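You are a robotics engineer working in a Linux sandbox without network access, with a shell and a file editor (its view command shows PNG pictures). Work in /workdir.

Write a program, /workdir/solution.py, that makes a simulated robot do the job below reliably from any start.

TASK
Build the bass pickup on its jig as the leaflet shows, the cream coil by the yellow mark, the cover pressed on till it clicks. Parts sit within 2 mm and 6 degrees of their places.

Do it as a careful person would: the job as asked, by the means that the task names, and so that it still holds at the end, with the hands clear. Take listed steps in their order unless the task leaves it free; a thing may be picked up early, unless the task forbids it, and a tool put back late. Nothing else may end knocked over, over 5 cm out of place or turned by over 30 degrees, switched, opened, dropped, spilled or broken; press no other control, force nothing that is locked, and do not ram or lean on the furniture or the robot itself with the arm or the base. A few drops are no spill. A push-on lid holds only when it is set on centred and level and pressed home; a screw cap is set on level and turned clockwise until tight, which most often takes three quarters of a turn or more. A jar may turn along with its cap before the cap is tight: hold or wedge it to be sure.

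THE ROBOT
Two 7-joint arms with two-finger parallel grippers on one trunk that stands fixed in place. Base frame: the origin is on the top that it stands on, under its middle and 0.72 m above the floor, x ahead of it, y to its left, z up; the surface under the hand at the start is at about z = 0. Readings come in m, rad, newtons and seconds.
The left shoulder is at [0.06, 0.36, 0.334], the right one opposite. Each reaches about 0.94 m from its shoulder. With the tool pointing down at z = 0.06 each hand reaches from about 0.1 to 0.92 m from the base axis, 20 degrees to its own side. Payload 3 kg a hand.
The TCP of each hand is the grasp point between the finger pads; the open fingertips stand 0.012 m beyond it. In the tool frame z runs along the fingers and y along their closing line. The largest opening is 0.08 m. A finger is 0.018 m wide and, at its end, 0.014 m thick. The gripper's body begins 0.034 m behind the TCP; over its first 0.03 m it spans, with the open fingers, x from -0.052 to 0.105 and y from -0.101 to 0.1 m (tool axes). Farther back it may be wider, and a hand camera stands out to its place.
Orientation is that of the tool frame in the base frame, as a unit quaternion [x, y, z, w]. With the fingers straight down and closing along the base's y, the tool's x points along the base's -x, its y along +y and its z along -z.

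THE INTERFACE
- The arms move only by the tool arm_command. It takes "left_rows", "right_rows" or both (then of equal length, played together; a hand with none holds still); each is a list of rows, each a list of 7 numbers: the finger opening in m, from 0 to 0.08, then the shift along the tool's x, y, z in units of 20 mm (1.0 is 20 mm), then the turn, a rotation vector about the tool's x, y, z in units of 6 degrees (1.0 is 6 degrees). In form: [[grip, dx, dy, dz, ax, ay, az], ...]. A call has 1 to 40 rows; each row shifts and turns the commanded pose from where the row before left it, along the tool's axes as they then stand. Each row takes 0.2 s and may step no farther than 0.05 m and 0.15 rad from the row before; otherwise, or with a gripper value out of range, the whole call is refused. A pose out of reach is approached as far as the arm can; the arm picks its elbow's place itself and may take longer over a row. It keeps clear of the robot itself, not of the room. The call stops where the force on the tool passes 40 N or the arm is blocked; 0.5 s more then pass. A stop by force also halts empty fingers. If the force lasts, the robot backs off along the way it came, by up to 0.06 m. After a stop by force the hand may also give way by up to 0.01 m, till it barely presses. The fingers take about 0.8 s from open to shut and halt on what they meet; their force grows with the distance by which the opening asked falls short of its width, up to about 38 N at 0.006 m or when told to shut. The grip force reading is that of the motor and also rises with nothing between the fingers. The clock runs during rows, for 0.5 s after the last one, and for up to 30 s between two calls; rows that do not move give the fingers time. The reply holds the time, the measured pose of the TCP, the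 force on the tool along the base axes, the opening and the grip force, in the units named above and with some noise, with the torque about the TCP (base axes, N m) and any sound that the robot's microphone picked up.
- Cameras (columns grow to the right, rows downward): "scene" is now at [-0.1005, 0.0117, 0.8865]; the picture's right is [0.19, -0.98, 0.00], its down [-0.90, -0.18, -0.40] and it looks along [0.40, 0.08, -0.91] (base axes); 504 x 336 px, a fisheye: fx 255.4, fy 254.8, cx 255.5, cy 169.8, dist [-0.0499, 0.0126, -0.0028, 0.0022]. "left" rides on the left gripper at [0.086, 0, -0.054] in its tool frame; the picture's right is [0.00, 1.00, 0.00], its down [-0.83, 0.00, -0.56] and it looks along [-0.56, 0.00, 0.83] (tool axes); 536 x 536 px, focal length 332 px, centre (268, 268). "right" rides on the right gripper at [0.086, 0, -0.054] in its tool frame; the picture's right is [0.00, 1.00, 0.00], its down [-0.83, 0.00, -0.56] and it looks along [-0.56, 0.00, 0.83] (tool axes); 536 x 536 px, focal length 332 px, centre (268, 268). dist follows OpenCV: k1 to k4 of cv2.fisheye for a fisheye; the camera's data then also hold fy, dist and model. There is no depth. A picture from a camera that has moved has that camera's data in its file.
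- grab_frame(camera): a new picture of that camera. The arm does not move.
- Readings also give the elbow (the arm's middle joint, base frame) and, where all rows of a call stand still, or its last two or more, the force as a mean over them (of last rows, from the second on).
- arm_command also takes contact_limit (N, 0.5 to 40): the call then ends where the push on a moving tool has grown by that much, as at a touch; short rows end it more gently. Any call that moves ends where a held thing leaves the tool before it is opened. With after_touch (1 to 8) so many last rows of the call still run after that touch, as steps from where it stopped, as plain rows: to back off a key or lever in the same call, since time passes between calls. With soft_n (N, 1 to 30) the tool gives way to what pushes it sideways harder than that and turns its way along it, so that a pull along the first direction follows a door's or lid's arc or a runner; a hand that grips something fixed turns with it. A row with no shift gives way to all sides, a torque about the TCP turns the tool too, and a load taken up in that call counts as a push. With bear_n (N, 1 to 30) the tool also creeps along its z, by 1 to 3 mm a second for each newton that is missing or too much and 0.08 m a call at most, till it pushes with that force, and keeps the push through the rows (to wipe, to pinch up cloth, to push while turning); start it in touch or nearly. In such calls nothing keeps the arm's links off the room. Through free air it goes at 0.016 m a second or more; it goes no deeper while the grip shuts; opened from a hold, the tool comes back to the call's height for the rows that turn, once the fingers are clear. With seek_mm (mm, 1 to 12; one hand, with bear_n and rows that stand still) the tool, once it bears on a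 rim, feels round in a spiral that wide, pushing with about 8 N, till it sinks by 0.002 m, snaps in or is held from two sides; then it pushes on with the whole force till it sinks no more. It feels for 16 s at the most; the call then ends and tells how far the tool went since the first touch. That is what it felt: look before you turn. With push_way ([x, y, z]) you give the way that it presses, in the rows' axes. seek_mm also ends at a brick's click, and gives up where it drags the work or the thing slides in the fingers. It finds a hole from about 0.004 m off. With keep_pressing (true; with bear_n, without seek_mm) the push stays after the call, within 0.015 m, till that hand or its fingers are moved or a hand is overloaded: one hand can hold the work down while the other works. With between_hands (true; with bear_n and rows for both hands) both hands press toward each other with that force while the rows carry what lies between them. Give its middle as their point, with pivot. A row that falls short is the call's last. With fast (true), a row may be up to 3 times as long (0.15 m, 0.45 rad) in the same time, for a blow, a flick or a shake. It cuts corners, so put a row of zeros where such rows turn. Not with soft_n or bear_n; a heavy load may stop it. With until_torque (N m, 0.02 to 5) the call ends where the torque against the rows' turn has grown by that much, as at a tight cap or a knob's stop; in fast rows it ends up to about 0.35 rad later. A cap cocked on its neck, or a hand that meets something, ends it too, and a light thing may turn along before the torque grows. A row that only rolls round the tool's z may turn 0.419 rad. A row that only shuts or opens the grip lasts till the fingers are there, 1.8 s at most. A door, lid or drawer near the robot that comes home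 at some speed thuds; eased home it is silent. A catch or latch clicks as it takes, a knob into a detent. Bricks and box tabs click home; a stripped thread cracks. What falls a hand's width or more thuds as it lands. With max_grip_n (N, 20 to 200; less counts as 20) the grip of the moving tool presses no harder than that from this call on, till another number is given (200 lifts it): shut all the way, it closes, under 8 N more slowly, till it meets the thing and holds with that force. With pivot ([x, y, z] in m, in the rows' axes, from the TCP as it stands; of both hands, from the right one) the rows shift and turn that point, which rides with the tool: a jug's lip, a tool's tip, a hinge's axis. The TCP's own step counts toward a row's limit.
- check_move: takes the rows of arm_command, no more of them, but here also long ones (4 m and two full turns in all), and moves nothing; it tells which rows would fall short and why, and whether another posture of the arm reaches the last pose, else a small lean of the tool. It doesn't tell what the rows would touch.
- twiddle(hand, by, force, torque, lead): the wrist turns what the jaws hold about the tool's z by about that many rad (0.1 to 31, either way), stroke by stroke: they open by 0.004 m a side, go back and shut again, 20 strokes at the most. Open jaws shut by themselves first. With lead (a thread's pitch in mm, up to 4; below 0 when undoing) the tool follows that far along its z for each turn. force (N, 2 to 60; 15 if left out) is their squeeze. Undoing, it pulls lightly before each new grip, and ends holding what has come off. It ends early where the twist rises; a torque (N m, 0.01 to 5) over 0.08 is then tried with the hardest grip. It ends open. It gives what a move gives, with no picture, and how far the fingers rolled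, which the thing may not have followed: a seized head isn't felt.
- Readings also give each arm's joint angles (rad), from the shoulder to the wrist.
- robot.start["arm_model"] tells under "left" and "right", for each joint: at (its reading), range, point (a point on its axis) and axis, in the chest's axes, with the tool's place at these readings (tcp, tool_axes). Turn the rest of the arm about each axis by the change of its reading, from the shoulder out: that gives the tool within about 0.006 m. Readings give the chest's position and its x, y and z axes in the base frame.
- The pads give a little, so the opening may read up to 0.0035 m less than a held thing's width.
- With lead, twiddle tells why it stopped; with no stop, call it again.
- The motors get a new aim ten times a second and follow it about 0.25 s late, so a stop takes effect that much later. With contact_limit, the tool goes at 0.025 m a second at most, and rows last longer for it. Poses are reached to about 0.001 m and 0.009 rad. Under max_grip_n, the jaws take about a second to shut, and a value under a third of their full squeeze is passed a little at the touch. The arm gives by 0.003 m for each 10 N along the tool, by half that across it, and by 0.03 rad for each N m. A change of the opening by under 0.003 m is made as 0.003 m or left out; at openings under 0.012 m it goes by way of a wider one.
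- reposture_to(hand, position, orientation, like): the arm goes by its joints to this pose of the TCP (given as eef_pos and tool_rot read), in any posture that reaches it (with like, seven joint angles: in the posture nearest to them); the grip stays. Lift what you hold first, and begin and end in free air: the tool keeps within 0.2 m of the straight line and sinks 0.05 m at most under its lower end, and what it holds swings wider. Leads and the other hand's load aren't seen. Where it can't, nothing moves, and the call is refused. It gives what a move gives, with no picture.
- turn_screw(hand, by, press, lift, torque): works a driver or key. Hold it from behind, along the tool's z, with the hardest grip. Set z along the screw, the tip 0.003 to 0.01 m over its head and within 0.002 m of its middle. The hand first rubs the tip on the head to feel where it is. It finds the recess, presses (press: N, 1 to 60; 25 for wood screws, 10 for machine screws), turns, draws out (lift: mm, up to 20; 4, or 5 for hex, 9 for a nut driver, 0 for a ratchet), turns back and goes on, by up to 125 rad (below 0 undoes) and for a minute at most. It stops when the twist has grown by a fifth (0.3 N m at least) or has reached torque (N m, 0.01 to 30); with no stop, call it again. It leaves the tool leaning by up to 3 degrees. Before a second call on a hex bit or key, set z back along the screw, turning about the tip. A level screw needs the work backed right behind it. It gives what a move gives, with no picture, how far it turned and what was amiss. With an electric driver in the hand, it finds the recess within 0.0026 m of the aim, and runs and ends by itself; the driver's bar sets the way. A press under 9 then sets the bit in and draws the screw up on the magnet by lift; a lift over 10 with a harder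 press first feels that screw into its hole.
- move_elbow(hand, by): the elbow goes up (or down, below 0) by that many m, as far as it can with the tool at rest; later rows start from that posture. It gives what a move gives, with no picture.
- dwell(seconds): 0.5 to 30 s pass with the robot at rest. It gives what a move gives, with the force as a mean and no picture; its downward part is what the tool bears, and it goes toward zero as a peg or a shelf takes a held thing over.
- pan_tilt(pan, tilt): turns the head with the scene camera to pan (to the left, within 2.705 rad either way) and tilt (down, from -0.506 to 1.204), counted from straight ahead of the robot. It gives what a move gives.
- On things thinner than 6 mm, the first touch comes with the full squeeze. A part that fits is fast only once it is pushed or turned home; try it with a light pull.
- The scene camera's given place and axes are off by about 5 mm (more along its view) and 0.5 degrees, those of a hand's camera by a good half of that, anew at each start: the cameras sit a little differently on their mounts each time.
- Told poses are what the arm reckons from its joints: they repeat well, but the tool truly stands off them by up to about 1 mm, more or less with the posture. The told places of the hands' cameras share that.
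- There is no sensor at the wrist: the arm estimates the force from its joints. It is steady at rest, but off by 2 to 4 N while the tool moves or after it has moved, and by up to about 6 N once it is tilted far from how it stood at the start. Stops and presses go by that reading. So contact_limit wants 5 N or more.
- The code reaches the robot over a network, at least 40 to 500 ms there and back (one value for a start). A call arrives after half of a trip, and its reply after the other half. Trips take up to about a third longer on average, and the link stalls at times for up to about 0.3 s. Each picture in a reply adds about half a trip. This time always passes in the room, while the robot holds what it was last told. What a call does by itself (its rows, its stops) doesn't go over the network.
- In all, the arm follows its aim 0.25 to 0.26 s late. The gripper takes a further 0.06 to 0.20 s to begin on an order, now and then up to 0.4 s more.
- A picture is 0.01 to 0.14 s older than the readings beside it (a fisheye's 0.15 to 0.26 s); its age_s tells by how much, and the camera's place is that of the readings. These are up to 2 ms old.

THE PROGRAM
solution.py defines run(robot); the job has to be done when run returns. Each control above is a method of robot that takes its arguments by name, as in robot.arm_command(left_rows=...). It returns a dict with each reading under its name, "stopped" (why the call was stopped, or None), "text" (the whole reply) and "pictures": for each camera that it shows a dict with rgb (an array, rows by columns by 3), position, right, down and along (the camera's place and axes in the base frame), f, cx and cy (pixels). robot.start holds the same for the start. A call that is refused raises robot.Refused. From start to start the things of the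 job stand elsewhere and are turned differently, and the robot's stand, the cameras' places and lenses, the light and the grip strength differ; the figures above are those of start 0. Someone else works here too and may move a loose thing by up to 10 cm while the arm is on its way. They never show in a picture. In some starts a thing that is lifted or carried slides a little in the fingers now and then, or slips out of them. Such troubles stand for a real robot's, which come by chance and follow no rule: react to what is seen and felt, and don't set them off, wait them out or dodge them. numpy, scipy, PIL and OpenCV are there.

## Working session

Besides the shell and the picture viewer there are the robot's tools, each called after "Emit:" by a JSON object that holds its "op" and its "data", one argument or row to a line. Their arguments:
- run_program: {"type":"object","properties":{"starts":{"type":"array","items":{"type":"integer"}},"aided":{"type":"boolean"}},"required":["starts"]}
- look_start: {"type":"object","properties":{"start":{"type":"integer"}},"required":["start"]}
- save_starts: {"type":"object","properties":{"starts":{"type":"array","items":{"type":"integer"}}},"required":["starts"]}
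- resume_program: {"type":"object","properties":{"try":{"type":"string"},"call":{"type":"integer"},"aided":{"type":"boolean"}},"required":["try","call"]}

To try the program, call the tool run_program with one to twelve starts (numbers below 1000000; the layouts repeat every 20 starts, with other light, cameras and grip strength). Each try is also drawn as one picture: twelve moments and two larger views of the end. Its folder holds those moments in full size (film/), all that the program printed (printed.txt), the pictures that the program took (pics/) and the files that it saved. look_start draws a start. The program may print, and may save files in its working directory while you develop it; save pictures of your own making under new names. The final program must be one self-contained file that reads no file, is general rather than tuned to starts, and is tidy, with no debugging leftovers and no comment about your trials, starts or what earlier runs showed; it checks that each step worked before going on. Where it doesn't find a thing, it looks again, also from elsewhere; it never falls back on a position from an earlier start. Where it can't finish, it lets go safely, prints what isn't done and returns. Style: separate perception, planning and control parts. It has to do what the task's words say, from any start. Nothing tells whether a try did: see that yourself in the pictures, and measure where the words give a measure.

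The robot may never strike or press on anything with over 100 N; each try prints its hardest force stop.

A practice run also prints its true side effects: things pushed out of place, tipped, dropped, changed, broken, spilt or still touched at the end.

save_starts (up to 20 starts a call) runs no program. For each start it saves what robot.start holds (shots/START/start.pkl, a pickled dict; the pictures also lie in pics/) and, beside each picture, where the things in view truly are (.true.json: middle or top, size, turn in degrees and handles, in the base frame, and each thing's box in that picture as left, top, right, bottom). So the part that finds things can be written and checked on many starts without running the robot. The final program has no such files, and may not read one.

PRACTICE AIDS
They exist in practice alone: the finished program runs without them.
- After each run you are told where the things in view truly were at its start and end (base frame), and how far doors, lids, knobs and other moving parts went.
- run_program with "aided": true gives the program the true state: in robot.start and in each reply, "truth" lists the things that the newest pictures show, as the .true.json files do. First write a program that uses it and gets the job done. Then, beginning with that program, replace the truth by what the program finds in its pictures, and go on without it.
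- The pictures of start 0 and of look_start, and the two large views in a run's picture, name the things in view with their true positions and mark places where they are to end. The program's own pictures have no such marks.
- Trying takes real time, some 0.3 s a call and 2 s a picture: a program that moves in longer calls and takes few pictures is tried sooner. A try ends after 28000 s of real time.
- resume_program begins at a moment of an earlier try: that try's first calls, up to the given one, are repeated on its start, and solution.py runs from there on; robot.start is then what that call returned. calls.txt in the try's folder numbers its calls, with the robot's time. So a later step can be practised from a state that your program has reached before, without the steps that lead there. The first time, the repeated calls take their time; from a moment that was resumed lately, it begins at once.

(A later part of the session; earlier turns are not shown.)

```bash
cd /workdir && cat src/a_geometry.py src/c_vision.py src/e_kinematics.py
```

```text
"""Builds the bass pickup on its jig: base plate, ferrite bar, coils, pole pieces and cover."""
import contextlib
import copy
import itertools
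from dataclasses import dataclass

import cv2
import numpy as np
from scipy import fft, ndimage, optimize
from scipy.spatial.transform import Rotation

MM = 0.001
UP = np.array([0.0, 0.0, 1.0])


class Setback(Exception):
    """Something went wrong that another attempt may put right."""


class Impasse(Exception):
    """The job can't go on."""


# ======================================================================== geometry
# A pose is a 4 x 4 matrix. Lengths are in metres and angles in degrees.

def shift(x=0.0, y=0.0, z=0.0):
    pose = np.eye(4)
    pose[:3, 3] = x, y, z
    return pose


def turn(axis, degrees):
    pose = np.eye(4)
    i, j = {"x": (1, 2), "y": (2, 0), "z": (0, 1)}[axis]
    c, s = np.cos(np.radians(degrees)), np.sin(np.radians(degrees))
    pose[i, i], pose[i, j], pose[j, i], pose[j, j] = c, -s, s, c
    return pose


def nudge(step):
    """The pose for three shifts and a rotation vector."""
    pose = shift(*step[:3])
    pose[:3, :3] = cv2.Rodrigues(np.asarray(step[3:], float))[0]
    return pose


def step_of(pose):
    """The inverse of nudge."""
    return np.r_[pose[:3, 3], Rotation.from_matrix(pose[:3, :3]).as_rotvec()]


def inverse(pose):
    result = np.eye(4)
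    result[:3, :3] = pose[:3, :3].T
    result[:3, 3] = -pose[:3, :3].T @ pose[:3, 3]
    return result


def carry(pose, points):
    return np.asarray(points) @ pose[:3, :3].T + pose[:3, 3]


def unit(vectors):
    return vectors / np.maximum(np.linalg.norm(vectors, axis=-1, keepdims=True), 1e-12)


def wrap(degrees, period=360.0):
    return (degrees + period / 2) % period - period / 2


def yaw_of(pose):
    return np.degrees(np.arctan2(pose[1, 0], pose[0, 0]))


def tilt_of(pose):
    return np.degrees(np.arccos(np.clip(pose[2, 2], -1, 1)))


def distance(a, b):
    return np.linalg.norm(a[:3, 3] - b[:3, 3])


def angle(a, b):
    return np.degrees(np.arccos(np.clip((np.trace(a[:3, :3].T @ b[:3, :3]) - 1) / 2, -1, 1)))


def mismatch(a, b):
    """How far apart two poses put a point that lies 40 mm from their origin."""
    return np.hypot(distance(a, b), 0.04 * np.radians(angle(a, b)))


def tool_down(position, heading, pitch=0.0):
    """Fingers down and the camera facing along heading; pitch makes the camera look more steeply."""
    return shift(*position) @ turn("z", heading) @ turn("y", 180 + pitch)


def heading_of(tool):
    return np.degrees(np.arctan2(-tool[0, 1], tool[1, 1]))


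def raised(pose, height):
    return shift(z=height) @ pose


def at_height(pose, height):
    return raised(pose, height - pose[2, 3])


def at_least(pose, height):
    return at_height(pose, max(height, pose[2, 3]))


def box(x, y, z):
    """A box between pairs of bounds in mm: the pose of its middle, with axes as long as its half edges."""
    low, high = np.transpose([x, y, z]) * MM
    return shift(*(low + high) / 2) @ np.diag([*(high - low) / 2, 1.0])


def corners_of(block):
    return carry(block, list(itertools.product((-1, 1), repeat=3)))


def separation(first, second):
    """The gap between each of the first boxes and each of the second; below zero where they overlap."""
    a, b = np.broadcast_arrays(np.swapaxes(first[:, None, :3], -1, -2), np.swapaxes(second[None, :, :3], -1, -2))
    edges, between = np.concatenate([a[..., :3, :], b[..., :3, :]], -2), b[..., 3:, :] - a[..., 3:, :]
    crossed = np.cross(a[..., :3, None, :], b[..., None, :3, :]).reshape(*a.shape[:2], 9, 3)
    axes = np.swapaxes(unit(np.concatenate([edges, crossed + 1e-11], -2)), -1, -2)
    return (np.abs(between @ axes).sum(-2) - np.abs(edges @ axes).sum(-2)).max(-1)


# ======================================================================== perception: matching edges

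def sample(image, pixels):
    """The image's values at fractional pixel positions (zero outside of it)."""
    flat = np.asarray(pixels, np.float32).reshape(-1, 2)
    padded = np.concatenate([flat, np.zeros((-len(flat) % 256, 2), np.float32)]).reshape(-1, 256, 2)
    values = cv2.remap(image, padded, None, cv2.INTER_LINEAR).reshape(len(padded) * 256, -1)
    return values[:len(flat)].reshape(*np.shape(pixels)[:-1], -1)


def blur(image, sigma):
    return cv2.GaussianBlur(image, (0, 0), sigma)


def gradients(image):
    return [cv2.Scharr(image, cv2.CV_32F, dx, 1 - dx, scale=1 / 32) for dx in (1, 0)]


def edge_field(gx, gy, floor):
    """Edge directions as doubled angles: of length one on a clear edge, near zero in noise."""
    xx, yy, xy = (gx * gx).sum(-1), (gy * gy).sum(-1), (gx * gy).sum(-1)
    strength = xx + yy
    total = 0.5 * strength + 0.5 * cv2.dilate(strength, np.ones((3, 3), np.uint8)) + floor
    return np.dstack([(xx - yy) / total, 2 * xy / total])


def tint(rgb):
    """Brightness, redness and yellowness on a logarithmic scale."""
    red, green, blue = cv2.split(np.log(rgb + 10))
    return np.dstack([(red + green + blue) / 3, 3 * (red - green), red + green - 2 * blue])


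def camera_pose(picture):
    pose = shift(*picture["position"])
    pose[:3, :3] = Rotation.from_matrix(np.column_stack([picture["right"], picture["down"], picture["along"]])).as_matrix()
    return pose


class Camera:
    """Where a hand camera is told to sit on its tool, the correction found for that, and how it shows grey."""

    def __init__(self, picture, tool):
        self.mount = inverse(tool) @ camera_pose(picture)
        self.correction = np.eye(4)
        self.grey = np.zeros(3, np.float32)
        self.calibrated = False


class View:
    """A hand camera's picture, prepared for matching edges."""

    def __init__(self, picture, camera, tool_position, gap):
        self.camera = camera
        self.tool = camera_pose(picture) @ inverse(camera.mount)
        self.tool[:3, 3] = tool_position
        self.focal, self.centre = picture["f"], np.array([picture["cx"], picture["cy"]]) - 0.5
        self.rgb = np.asarray(picture["rgb"], np.float32)
        tone = np.sqrt(blur(self.rgb, 0.7) + 6.0)
        red, green, blue = cv2.split(tone)
        self.tone = np.dstack([tone.mean(-1), blur(red - green, 0.8), blur((red + green) / 2 - blue, 0.8)])
        self.gx, self.gy = gradients(self.tone)
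        self.noise = float(np.median((self.gx ** 2 + self.gy ** 2).sum(-1)[::3, ::3])) + 2e-4
        self.tint = tint(blur(self.rgb, 0.9))
        self.free = np.zeros(self.rgb.shape[:2], np.float32)
        self.free[4:-24, 4:-4] = 1
        self._cover(self.tool @ fingers(gap))
        columns, rows = np.meshgrid(*(np.arange(n, dtype=np.float32) for n in self.rgb.shape[1::-1]))
        rays = unit(np.dstack([columns - self.centre[0], rows - self.centre[1], np.full_like(rows, self.focal)]))
        self.steep = rays @ self.pose[2, :3] < -0.55
        self._fields = {0: edge_field(self.gx, self.gy, 8 * self.noise) * self.free[..., None]}

    @property
    def pose(self):
        return self.tool @ self.camera.mount @ self.camera.correction

    def project(self, points):
        local = carry(inverse(self.pose), points)
        return local[..., :2] / np.maximum(local[..., 2:], 0.005) * self.focal + self.centre

    def unproject(self, pixel, heights):
        """The points at several heights that a pixel may show."""
        eye = self.pose
        ray = eye[:3, :3] @ np.r_[pixel - self.centre, self.focal]
        return eye[:3, 3] + np.outer((heights - eye[2, 3]) / min(ray[2], -1.0), ray)

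    def field(self, sigma):
        if sigma not in self._fields:
            self._fields[sigma] = blur(self._fields[0], sigma) * np.float32(np.hypot(1.0, sigma / 1.3))
        return self._fields[sigma]

    def without(self, boxes):
        """The same view, blind to what the boxes cover."""
        view = copy.copy(self)
        view._cover(boxes)
        return view

    def _cover(self, boxes):
        covered = np.zeros(self.free.shape, np.uint8)
        for block in boxes:
            pixels = np.clip(self.project(corners_of(block)), -4000, 4000)
            cv2.fillConvexPoly(covered, cv2.convexHull(np.round(pixels).astype(np.int32)), 1)
        self.free = self.free * (1 - cv2.dilate(covered, np.ones((7, 7), np.uint8)))


def outline(view, edges, poses):
    """For one pose or many: the edge samples' places, pixels, picture normals and visibility."""
    turned = np.swapaxes(poses[..., :3, :3], -1, -2)
    points, tangents = edges[:, :3] @ turned + poses[..., None, :3, 3], edges[:, 3:6] @ turned
    to_eye = unit(view.pose[:3, 3] - points)
    facing = np.maximum((edges[:, 6:9] @ turned * to_eye).sum(-1), (edges[:, 9:12] @ turned * to_eye).sum(-1))
    radius = edges[:, 12:]
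    if radius.any():
        across = np.cross(tangents, to_eye)
        points = points + radius * unit(across)
        facing = np.where(radius[:, 0] != 0, np.linalg.norm(across, axis=-1) - 0.1, facing)
    pixels = view.project(points)
    along = unit(view.project(points + 0.2 * MM * tangents) - pixels)
    seen = np.clip((facing - 0.08) / 0.15, 0, 1) * sample(view.free, pixels)[..., 0]
    return points, pixels, along[..., ::-1] * [1, -1], seen


def agreement(views, edges, poses, sigma=0):
    """How well the pictures' edges follow the model's, from about 0 (chance) to 1."""
    total = weight = 0.0
    for view in views:
        _, pixels, normals, seen = outline(view, edges, poses)
        field = sample(view.field(sigma), pixels)
        nx, ny = normals[..., 0], normals[..., 1]
        total = total + (seen * np.minimum(field[..., 0] * (nx * nx - ny * ny) + field[..., 1] * 2 * nx * ny, 1)).sum(-1)
        weight = weight + seen.sum(-1)
    return total / np.maximum(weight, 0.3 * len(edges) * min(len(views), 3))


def tint_at(views, points):
    """The median tint of the points, against the jig's grey."""
    tints = []
    for view in views:
        pixels = view.project(points)
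        tints += list((sample(view.tint, pixels) - view.camera.grey)[sample(view.free, pixels)[:, 0] > 0.9])
    return np.median(tints, 0) if tints else np.full(3, np.nan)


def edge_offsets(view, pixels, normals, reach):
    """Along each normal: how far off the nearest clear edge is in pixels, and how clear it is."""
    steps = np.arange(-reach - 0.5, reach + 0.75, 0.5)
    probes = pixels[:, None] + steps[:, None] * normals[:, None]
    gx, gy = sample(view.gx, probes), sample(view.gy, probes)
    nx, ny = normals[:, None, :1], normals[:, None, 1:]
    across, along = ((gx * nx + gy * ny) ** 2).sum(-1), ((gy * nx - gx * ny) ** 2).sum(-1)
    clear = np.maximum(across - 2 * along, 0) / (across + along + 8 * view.noise) * sample(view.free, probes)[..., 0]
    slope = ndimage.convolve1d(np.sqrt(across), [0.25, 0.5, 0.25], axis=1, mode="nearest")
    before, here, after = slope[:, :-2], slope[:, 1:-1], slope[:, 2:]
    clear = clear[:, 1:-1] * ((here >= before) & (here > after))
    best = np.arange(len(pixels)), (clear * here ** 0.3 * np.exp(-0.7 * (steps[1:-1] / reach) ** 2)).argmax(1)
    peak = 0.25 * (before - after)[best] / np.minimum((before - 2 * here + after)[best], -1e-9)
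    return steps[1:-1][best[1]] + np.clip(peak, -0.25, 0.25), clear[best]


def edge_equations(view, edges, pose, reach):
    """Weighted linear equations that tie edge offsets to small moves of the part and the camera."""
    points, pixels, normals, seen = outline(view, edges, pose)
    offsets, clear = edge_offsets(view, pixels, normals, reach)
    weights = np.sqrt(seen * clear / (1 + (offsets / (0.45 * reach)) ** 2) ** 2)
    eye = view.pose
    in_camera, in_part = carry(inverse(eye), points), carry(inverse(pose), points)
    depth = in_camera[:, 2:]
    pull = np.c_[normals, -(normals * in_camera[:, :2]).sum(1, keepdims=True) / depth] * view.focal / depth
    pull_on_part = pull @ eye[:3, :3].T @ pose[:3, :3]
    by_part = np.c_[pull_on_part, np.cross(in_part, pull_on_part)]
    by_camera = -np.c_[pull, np.cross(in_camera, pull)]
    return by_part * weights[:, None], by_camera * weights[:, None], offsets * weights


def leeway(x, y, z, about_x, about_y, about_z):
    """How far a pose may be off along its own axes (mm) and about them (degrees)."""
    return np.maximum(np.r_[np.array([x, y, z]) * MM, np.radians([about_x, about_y, about_z])], 1e-7)


def refine(views, edges, pose, slack, prior=None, reaches=(4, 3, 2, 1.5, 1.5)):
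    """Pulls a pose that is nearly right onto the pictures' edges."""
    prior = pose if prior is None else prior
    for reach in reaches:
        by_part, _, offsets = map(np.concatenate, zip(*(edge_equations(view, edges, pose, reach) for view in views)))
        step = np.linalg.solve(by_part.T @ by_part + np.diag(slack ** -2.0),
                               by_part.T @ offsets - step_of(inverse(prior) @ pose) / slack ** 2)
        pose = pose @ nudge(step)
    return pose


def agreement_apiece(views, edges, pose):
    """Like agreement, but every view may be slightly out of line with the others."""
    seen = np.array([outline(view, edges, pose)[3].mean() for view in views])
    scores = [agreement([view], edges, refine([view], edges, pose, leeway(0.5, 0.5, 0, 0, 0, 0), reaches=(4, 3, 2))) for view in views]
    return np.maximum(seen, 0.3) @ scores / max(seen.sum(), 0.3 * min(len(views), 3))


def search(views, edges, pose, slack, sigmas=(3, 3, 1.5, 1.5), count=160):
    """Finds the best match near a rough pose by sampling ever more narrowly around it."""
    random = np.random.default_rng(0)
    edges = edges[random.permutation(len(edges))[:90]]
    mean, spread = np.zeros(6), np.eye(6)
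    for sigma in sigmas:
        trials = np.vstack([mean, random.multivariate_normal(mean, spread, count)])
        moves = np.tile(np.eye(4), (len(trials), 1, 1))
        moves[:, :3, 3] = trials[:, :3] * slack[:3]
        moves[:, :3, :3] = Rotation.from_rotvec(trials[:, 3:] * slack[3:]).as_matrix()
        scores = agreement(views, edges, pose @ moves, sigma) - 0.002 * (trials ** 2).sum(1)
        best = trials[np.argsort(-scores)[:count // 10]]
        spread = 0.7 * (best - mean).T @ (best - mean) / len(best) + 0.15 * spread
        mean = best[:len(best) // 2].mean(0)
    return pose @ nudge(mean * slack)


def refine_with_camera(camera, views, edges, pose, slack):
    """Like refine, but the camera's correction is fitted along with the pose."""
    prior, slack = pose, np.r_[slack, leeway(4, 4, 4, 0.5, 0.5, 0.5)]
    for reach in (8, 6, 4, 3, 2, 1.5, 1.5, 1.5):
        by_part, by_camera, offsets = map(np.concatenate, zip(*(edge_equations(view, edges, pose, reach) for view in views)))
        both = np.c_[by_part, by_camera]
        drift = np.r_[step_of(inverse(prior) @ pose), step_of(camera.correction)]
        step = np.linalg.solve(both.T @ both + np.diag(slack ** -2.0), both.T @ offsets - drift / slack ** 2)
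        pose, camera.correction = pose @ nudge(step[:6]), camera.correction @ nudge(step[6:])
    return pose


# ======================================================================== planning: what the arms reach

class Kinematics:
    """One arm's joints, as the robot describes them."""

    def __init__(self, start, side):
        model = start["arm_model"][side]
        chest = shift(*start["chest position"])
        chest[:3, :3] = np.transpose(start["chest axes"])
        self.zero = np.array(model["at"])
        self.low, self.high = np.transpose(model["range"])
        self.points = carry(chest, model["point"])
        self.axes = unit(np.array(model["axis"]) @ chest[:3, :3].T)
        tool = shift(*model["tcp"])
        tool[:3, :3] = Rotation.from_matrix(np.transpose(model["tool_axes"])).as_matrix()
        self.tool = chest @ tool
        self.shoulder, self.sense = self.points[0], np.sign(self.axes[0, 2])
        self.inward = -np.sign(self.shoulder[1])

    def forward(self, joints):
        """The tool's pose, and a point on each joint's axis with that axis."""
        pose, points, axes = np.eye(4), [], []
        for point, axis, change in zip(self.points, self.axes, joints - self.zero):
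            points.append(carry(pose, point))
            axes.append(pose[:3, :3] @ axis)
            joint = nudge(np.r_[point, axis * change])
            joint[:3, 3] -= joint[:3, :3] @ point
            pose = pose @ joint
        return pose @ self.tool, np.array(points), np.array(axes)

    def bearing(self, point):
        return np.degrees(np.arctan2(point[1] - self.shoulder[1], point[0] - self.shoulder[0]))

    def heading(self, pose):
        """The pose's heading, counted so that it never jumps within the wrist's range."""
        middle = self.bearing(pose[:3, 3]) - self.sense * np.degrees(self.low[6] + self.high[6]) / 2
        return middle + wrap(heading_of(pose) - middle)

    def awkwardness(self, pose):
        """One for each quarter turn of the hand from facing across the table, and more where the arm is folded up."""
        stretch = np.linalg.norm(pose[:2, 3] - self.shoulder[:2])
        return abs(self.heading(pose) - 90 * self.inward) / 90 + max(0.385 - stretch, 0) / 0.015

    def posture(self, pose):
        """Joint angles that reach the pose with the elbow up, or None."""
        bearing = self.bearing(pose[:3, 3])
        base, roll = np.radians([bearing, bearing - self.heading(pose)]) * self.sense
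        margin = np.array([0.1, 0.1, 0.1, 0.06, 0.1, 0.1, 0.15])
        low, high = self.low + margin, self.high - margin
        low[3] = 0.95
        for swing in (0.0, 0.5, -0.5):
            joints = np.array([base - swing, 0.2, swing, 2.2, 0.0, 0.7, roll])
            for _ in range(40):
                reached, points, axes = self.forward(joints)
                twist = cv2.Rodrigues(pose[:3, :3] @ reached[:3, :3].T)[0].ravel()
                error = np.r_[pose[:3, 3] - reached[:3, 3], 0.3 * twist]
                if np.linalg.norm(error) < 1e-4:
                    return joints
                jacobian = np.vstack([np.cross(axes, reached[:3, 3] - points).T, 0.3 * axes.T])
                step = jacobian.T @ np.linalg.solve(jacobian @ jacobian.T + 1e-4 * np.eye(6), error)
                joints = np.clip(joints + step * min(1.0, 0.3 / np.abs(step).max()), low, high)
        return None
```

```bash
cd /workdir && mkdir -p bak && cp -r src bak/src_2112 && awk 'length>120' src/*.py | wc -l && awk 'length>120 {print substr(FILENAME,5,1)":"FNR":"$0}' src/*.py
```

```text
60
b:67:        rows += [row for x in (-35, 35) for row in line((x, side * 24, 2.5), (x, side * 24, 8), [(0, side, 0)] * 2, 1.5)]
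b:89:    return (rim(88.6, 23.6, 13) + skirt(88.6, 23.6) + holes(bores, 13, 4.5, 12) + holes([(-39.5, 0), (39.5, 0)], 13, 1.6, 8)
b:100:    return rectangle(140.7, 89.8, 18.85) + mark + [row for x, y in PINS for row in rod(1.009 * x, 1.009 * y, 23, 46, 1.59, 3)]
b:141:POLE_BOARD = Part("pole board", (240, 125, 16), pole_board_edges(), (), [block(240, 125, 0, 8), block(135, 74, 8, 16, -43.5)])
b:147:CREAM, RED = (Part(f"{colour} coil", (88, 23.5, 13), coil_edges(), patch(ALONG, (-8.3, 8.3), 13)) for colour in ("cream", "red"))
b:151:             [block(96, 54, 9, 23)] + [block(96, 2, 0, 9, y=y) for y in (-26, 26)] + [block(2, 54, 0, 9, x) for x in (-47, 47)])
b:161:FINGER = np.array([box((-9, 9), (0, 14), (-6, 12)), box((-10, 10), (6, 20), (-13, -6)), box((-12, 12), (7, 27), (-38, -13))])
c:35:    pose[:3, :3] = Rotation.from_matrix(np.column_stack([picture["right"], picture["down"], picture["along"]])).as_matrix()
c:129:        total = total + (seen * np.minimum(field[..., 0] * (nx * nx - ny * ny) + field[..., 1] * 2 * nx * ny, 1)).sum(-1)
c:193:    scores = [agreement([view], edges, refine([view], edges, pose, leeway(0.5, 0.5, 0, 0, 0, 0), reaches=(4, 3, 2))) for view in views]
c:218:        by_part, by_camera, offsets = map(np.concatenate, zip(*(edge_equations(view, edges, pose, reach) for view in views)))
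d:69:                heights = np.maximum(heights, self.under(part_box) * np.float32(round(corners_of(part_box)[:, 2].max() / MM)))
d:106:    return [shift(*grid.places[peak], choice[peak][0]) @ turn("z", choice[peak][1]) for peak in peaks_of(best, 0.02)[:count]]
d:119:            ends = ends[(np.linalg.norm(ends[:, 1] - ends[:, 0], axis=1) < longest) & (np.abs(ends[..., :2] - middle) < half).all((1, 2))]
d:130:    """The agreement of a part's edges. Any long edge passes for the plain bar, so edges that run on count against that."""
d:134:    beyond = [agreement(views, np.array(line((end * 38, side * 6, 6), (end * 50, side * 6, 6), [(0, 0, 1), (0, side, 0)])), poses, sigma)
d:142:    edge = shift(*(start + end) / 2) @ turn("z", np.degrees(np.arctan2(y, x))) @ turn("y", -np.degrees(np.arcsin(z / span)))
d:146:    slid = np.array([shift(share * (length - span)) @ side for length, side in sides for share in np.linspace(-0.5, 0.5, 7)])
d:246:        poses = [pose @ turn("z", way) for pose in proposals(views, part.plan, [0.0], range(0, 360, 2), grid, 6) for way in (0, 180)]
d:252:            rough = search(views, part.edges, along_edge(views, part, *ends), leeway(4, 3, 3, 6, 4, 4), sigmas=(4, 3, 3))
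d:255:        if (right_colour(whole, part, thing.pose) and separation(thing.boxes, solids_of(supports + others)).min() > -5 * MM
d:267:    return max((match([view], JIG, rough, leeway(1, 1, 2, 0.4, 0.4, 0.6)) for rough in poses or [pose]), key=lambda seen: seen.score)
d:277:    return refine_with_camera(camera, views, JIG.edges, shift(x, y) @ turn("z", yaw_of(seen[-1])), leeway(5, 5, 0.3, 0, 0, 3))
d:310:        yield POLES[scores[peak].argmax()], shift(*grid.places[peak], level) @ STANDING, STANDING_SLACK, scores[peak].max()
d:321:        yield POLES[kind], shift(*grid.places[peak], level) @ turn("z", yaws[way]) @ LYING, LYING_SLACK, scores[peak].max()
d:326:    places = [coil.pose @ shift(x * MM, y * MM, coil.part.height) for x in np.arange(-45, 46, 1.5) for y in np.arange(-12, 13, 1.5)]
d:327:    for stances, slack in (([STANDING], STANDING_SLACK), ([turn("z", yaw) @ LYING for yaw in range(0, 180, 12)], LYING_SLACK)):
d:348:    return [thing for thing in distinct(found) if thing.score > POLE_SURE and np.all(np.abs(thing.place - middle) < half + 3 * MM)]
d:355:        if all(np.linalg.norm(thing.place - other.place) > (9 if thing.score > 0.8 * other.score else 12) * MM for other in kept):
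d:365:        slack = thing.leeway(2, 2, 0.3, 0, 0, 2) if tilt_of(thing.pose @ thing.stance) < 2 or thing.on_side else leeway(2, 2, 1, 2, 1, 2)
d:367:    return seen if agreement(views[-1:], thing.part.edges, seen.pose) > (0.25 if thing.part in POLES else 0.35) else None
f:67:        return sum(distance(thing.pose, self.jig.pose @ step.seat) > 6 * MM for thing in self.of(step.part)) == self.wanted(step.part)
f:70:        return [thing for thing in self.of(*FLAT_PARTS) if thing.part in self.last_seen and thing.score < LOOKS[thing.part].agreement + margin]
f:89:                found = find_part(views, part, middle, half, supports, others, part in self.last_seen and not self.of(part))
f:94:        self._keep_best(POLES, find_poles(views, middle, half, [thing for thing in self.things() if thing not in self.of(*POLES)]))
f:115:HAND_RIM = np.array(patch((-15, 15), range(-96, 97, 24), -40) + patch((0,), (-100, 100), -40) + patch((-20, 20), range(-95, 96, 19), -80)
f:124:    return min(rim - 0.095, np.linalg.norm(wrist - bench.shoulders, axis=-1).min() - 0.15, stretch - 0.28, 0.8 - stretch)
f:136:    count = int(np.ceil(max(np.linalg.norm(change[:3]) / 0.039, np.hypot(change[3], np.degrees(np.linalg.norm(change[4:]))) / 7.7, 1)))
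f:149:    for stops in ([], [placed(end, *start[:2, 3])], [placed(start, *end[:2, 3])], by_hub, by_lane[:-1], by_lane[1:], by_lane):
f:185:    for x, y, heading in itertools.product(np.arange(-0.2, 0.21, 0.04), np.arange(-0.24, 0.25, 0.04), range(0, 360, 45)):
f:210:    """A way to take a thing. basis: the frame on the thing along whose z the hand comes; hold: the tool's pose in it."""
f:226:        swept = np.diag([1 + margin / 0.012, 1, 1, 1]) @ np.concatenate([fingers(self.width), fingers(opening + 2 * margin)])
f:233:    return turn("z", heading) @ tool_down([along + 8 * MM * sine, 0, tips + FINGERTIP * cosine + 9 * MM * abs(sine)], 0, pitch)
f:244:    for share, heading, along, pitch, lift in itertools.product(shares, (0, 180), range(-45, 46, 9), range(-24, 25, 8), (0, 2, 4, 7)):
f:248:            onward = TO_TABLE if share or thing.on_side or overhang > -7.5 * MM else TO_OTHER_HAND if thing.upturned else TO_JIG
f:278:    for (skew, along, width, span, onward, cost), heading, pitch, lift in itertools.product(ways, (0, 180), range(-24, 29, 4), lifts):
f:280:            yield Grasp(thing, turn("y", -90), pinch(heading + skew, along * MM, (lift - 3.7) * MM, pitch), pitch, width, onward,
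f:310:        if (hand_fits(bench, kinematics, tool, obstacles) and separation(tool @ fingers(step.release), obstacles).min() > -0.7 * MM
f:321:        return shift(*thing.place + share * length * turn("z", way)[:2, 0]) @ turn("z", share * twist) @ shift(*-thing.place)
f:325:        room = max(min(elbow_room(bench, kinematics, tool), separation(tool @ HAND, bench.backdrop).min()) for tool in tools)
f:328:    for drag in sorted(itertools.product(range(0, 360, 30), (0.025, 0.05, 0.075), (-35, 0, 35)), key=worth, reverse=True):
f:331:        if all(separation(raised(moved, 3 * MM) @ thing.boxes, obstacles).min() > 0 and hand_fits(bench, kinematics, moved @ grasp.tool(), obstacles)
f:340:        return letting_go(bench, kinematics, step, squared(inverse(grasp.tool()) @ grasp.thing.pose), obstacles) is not None
f:355:                cost = grasp.cost + kinematics.awkwardness(tool) + 15 * max(1 - room / AMPLE, 0) ** 2 + 3 * missed + bench.misses_at(thing)
f:375:    for x, y, swing, lean in itertools.product(np.arange(-0.16, 0.13, 0.02), np.arange(-0.18, 0.19, 0.03), (90, 0), leans):
f:393:    """The grasp of the other hand on a part that is offered: on a pole piece's free end, or beside the giver's fingers."""
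g:87:        """Opens and eases off upward. Fingers that rub on something leave it behind if they sway along it as they rise."""
h:190:        self.jig_seen_by[self.arm] = self.bench.jig.pose = believed @ nudge(0.3 * step_of(inverse(believed) @ seen.pose))
h:214:        return [thing for thing in bench.of(part) if np.linalg.norm(thing.place - bench.jig.place) < 0.06] or bench.of(part)
h:446:        if seen and not in_doubt and seen.score > 0.42 and -3 * MM < seen.pose[2, 3] < PROUD and angle(seen.pose, np.eye(4)) < 4:
```

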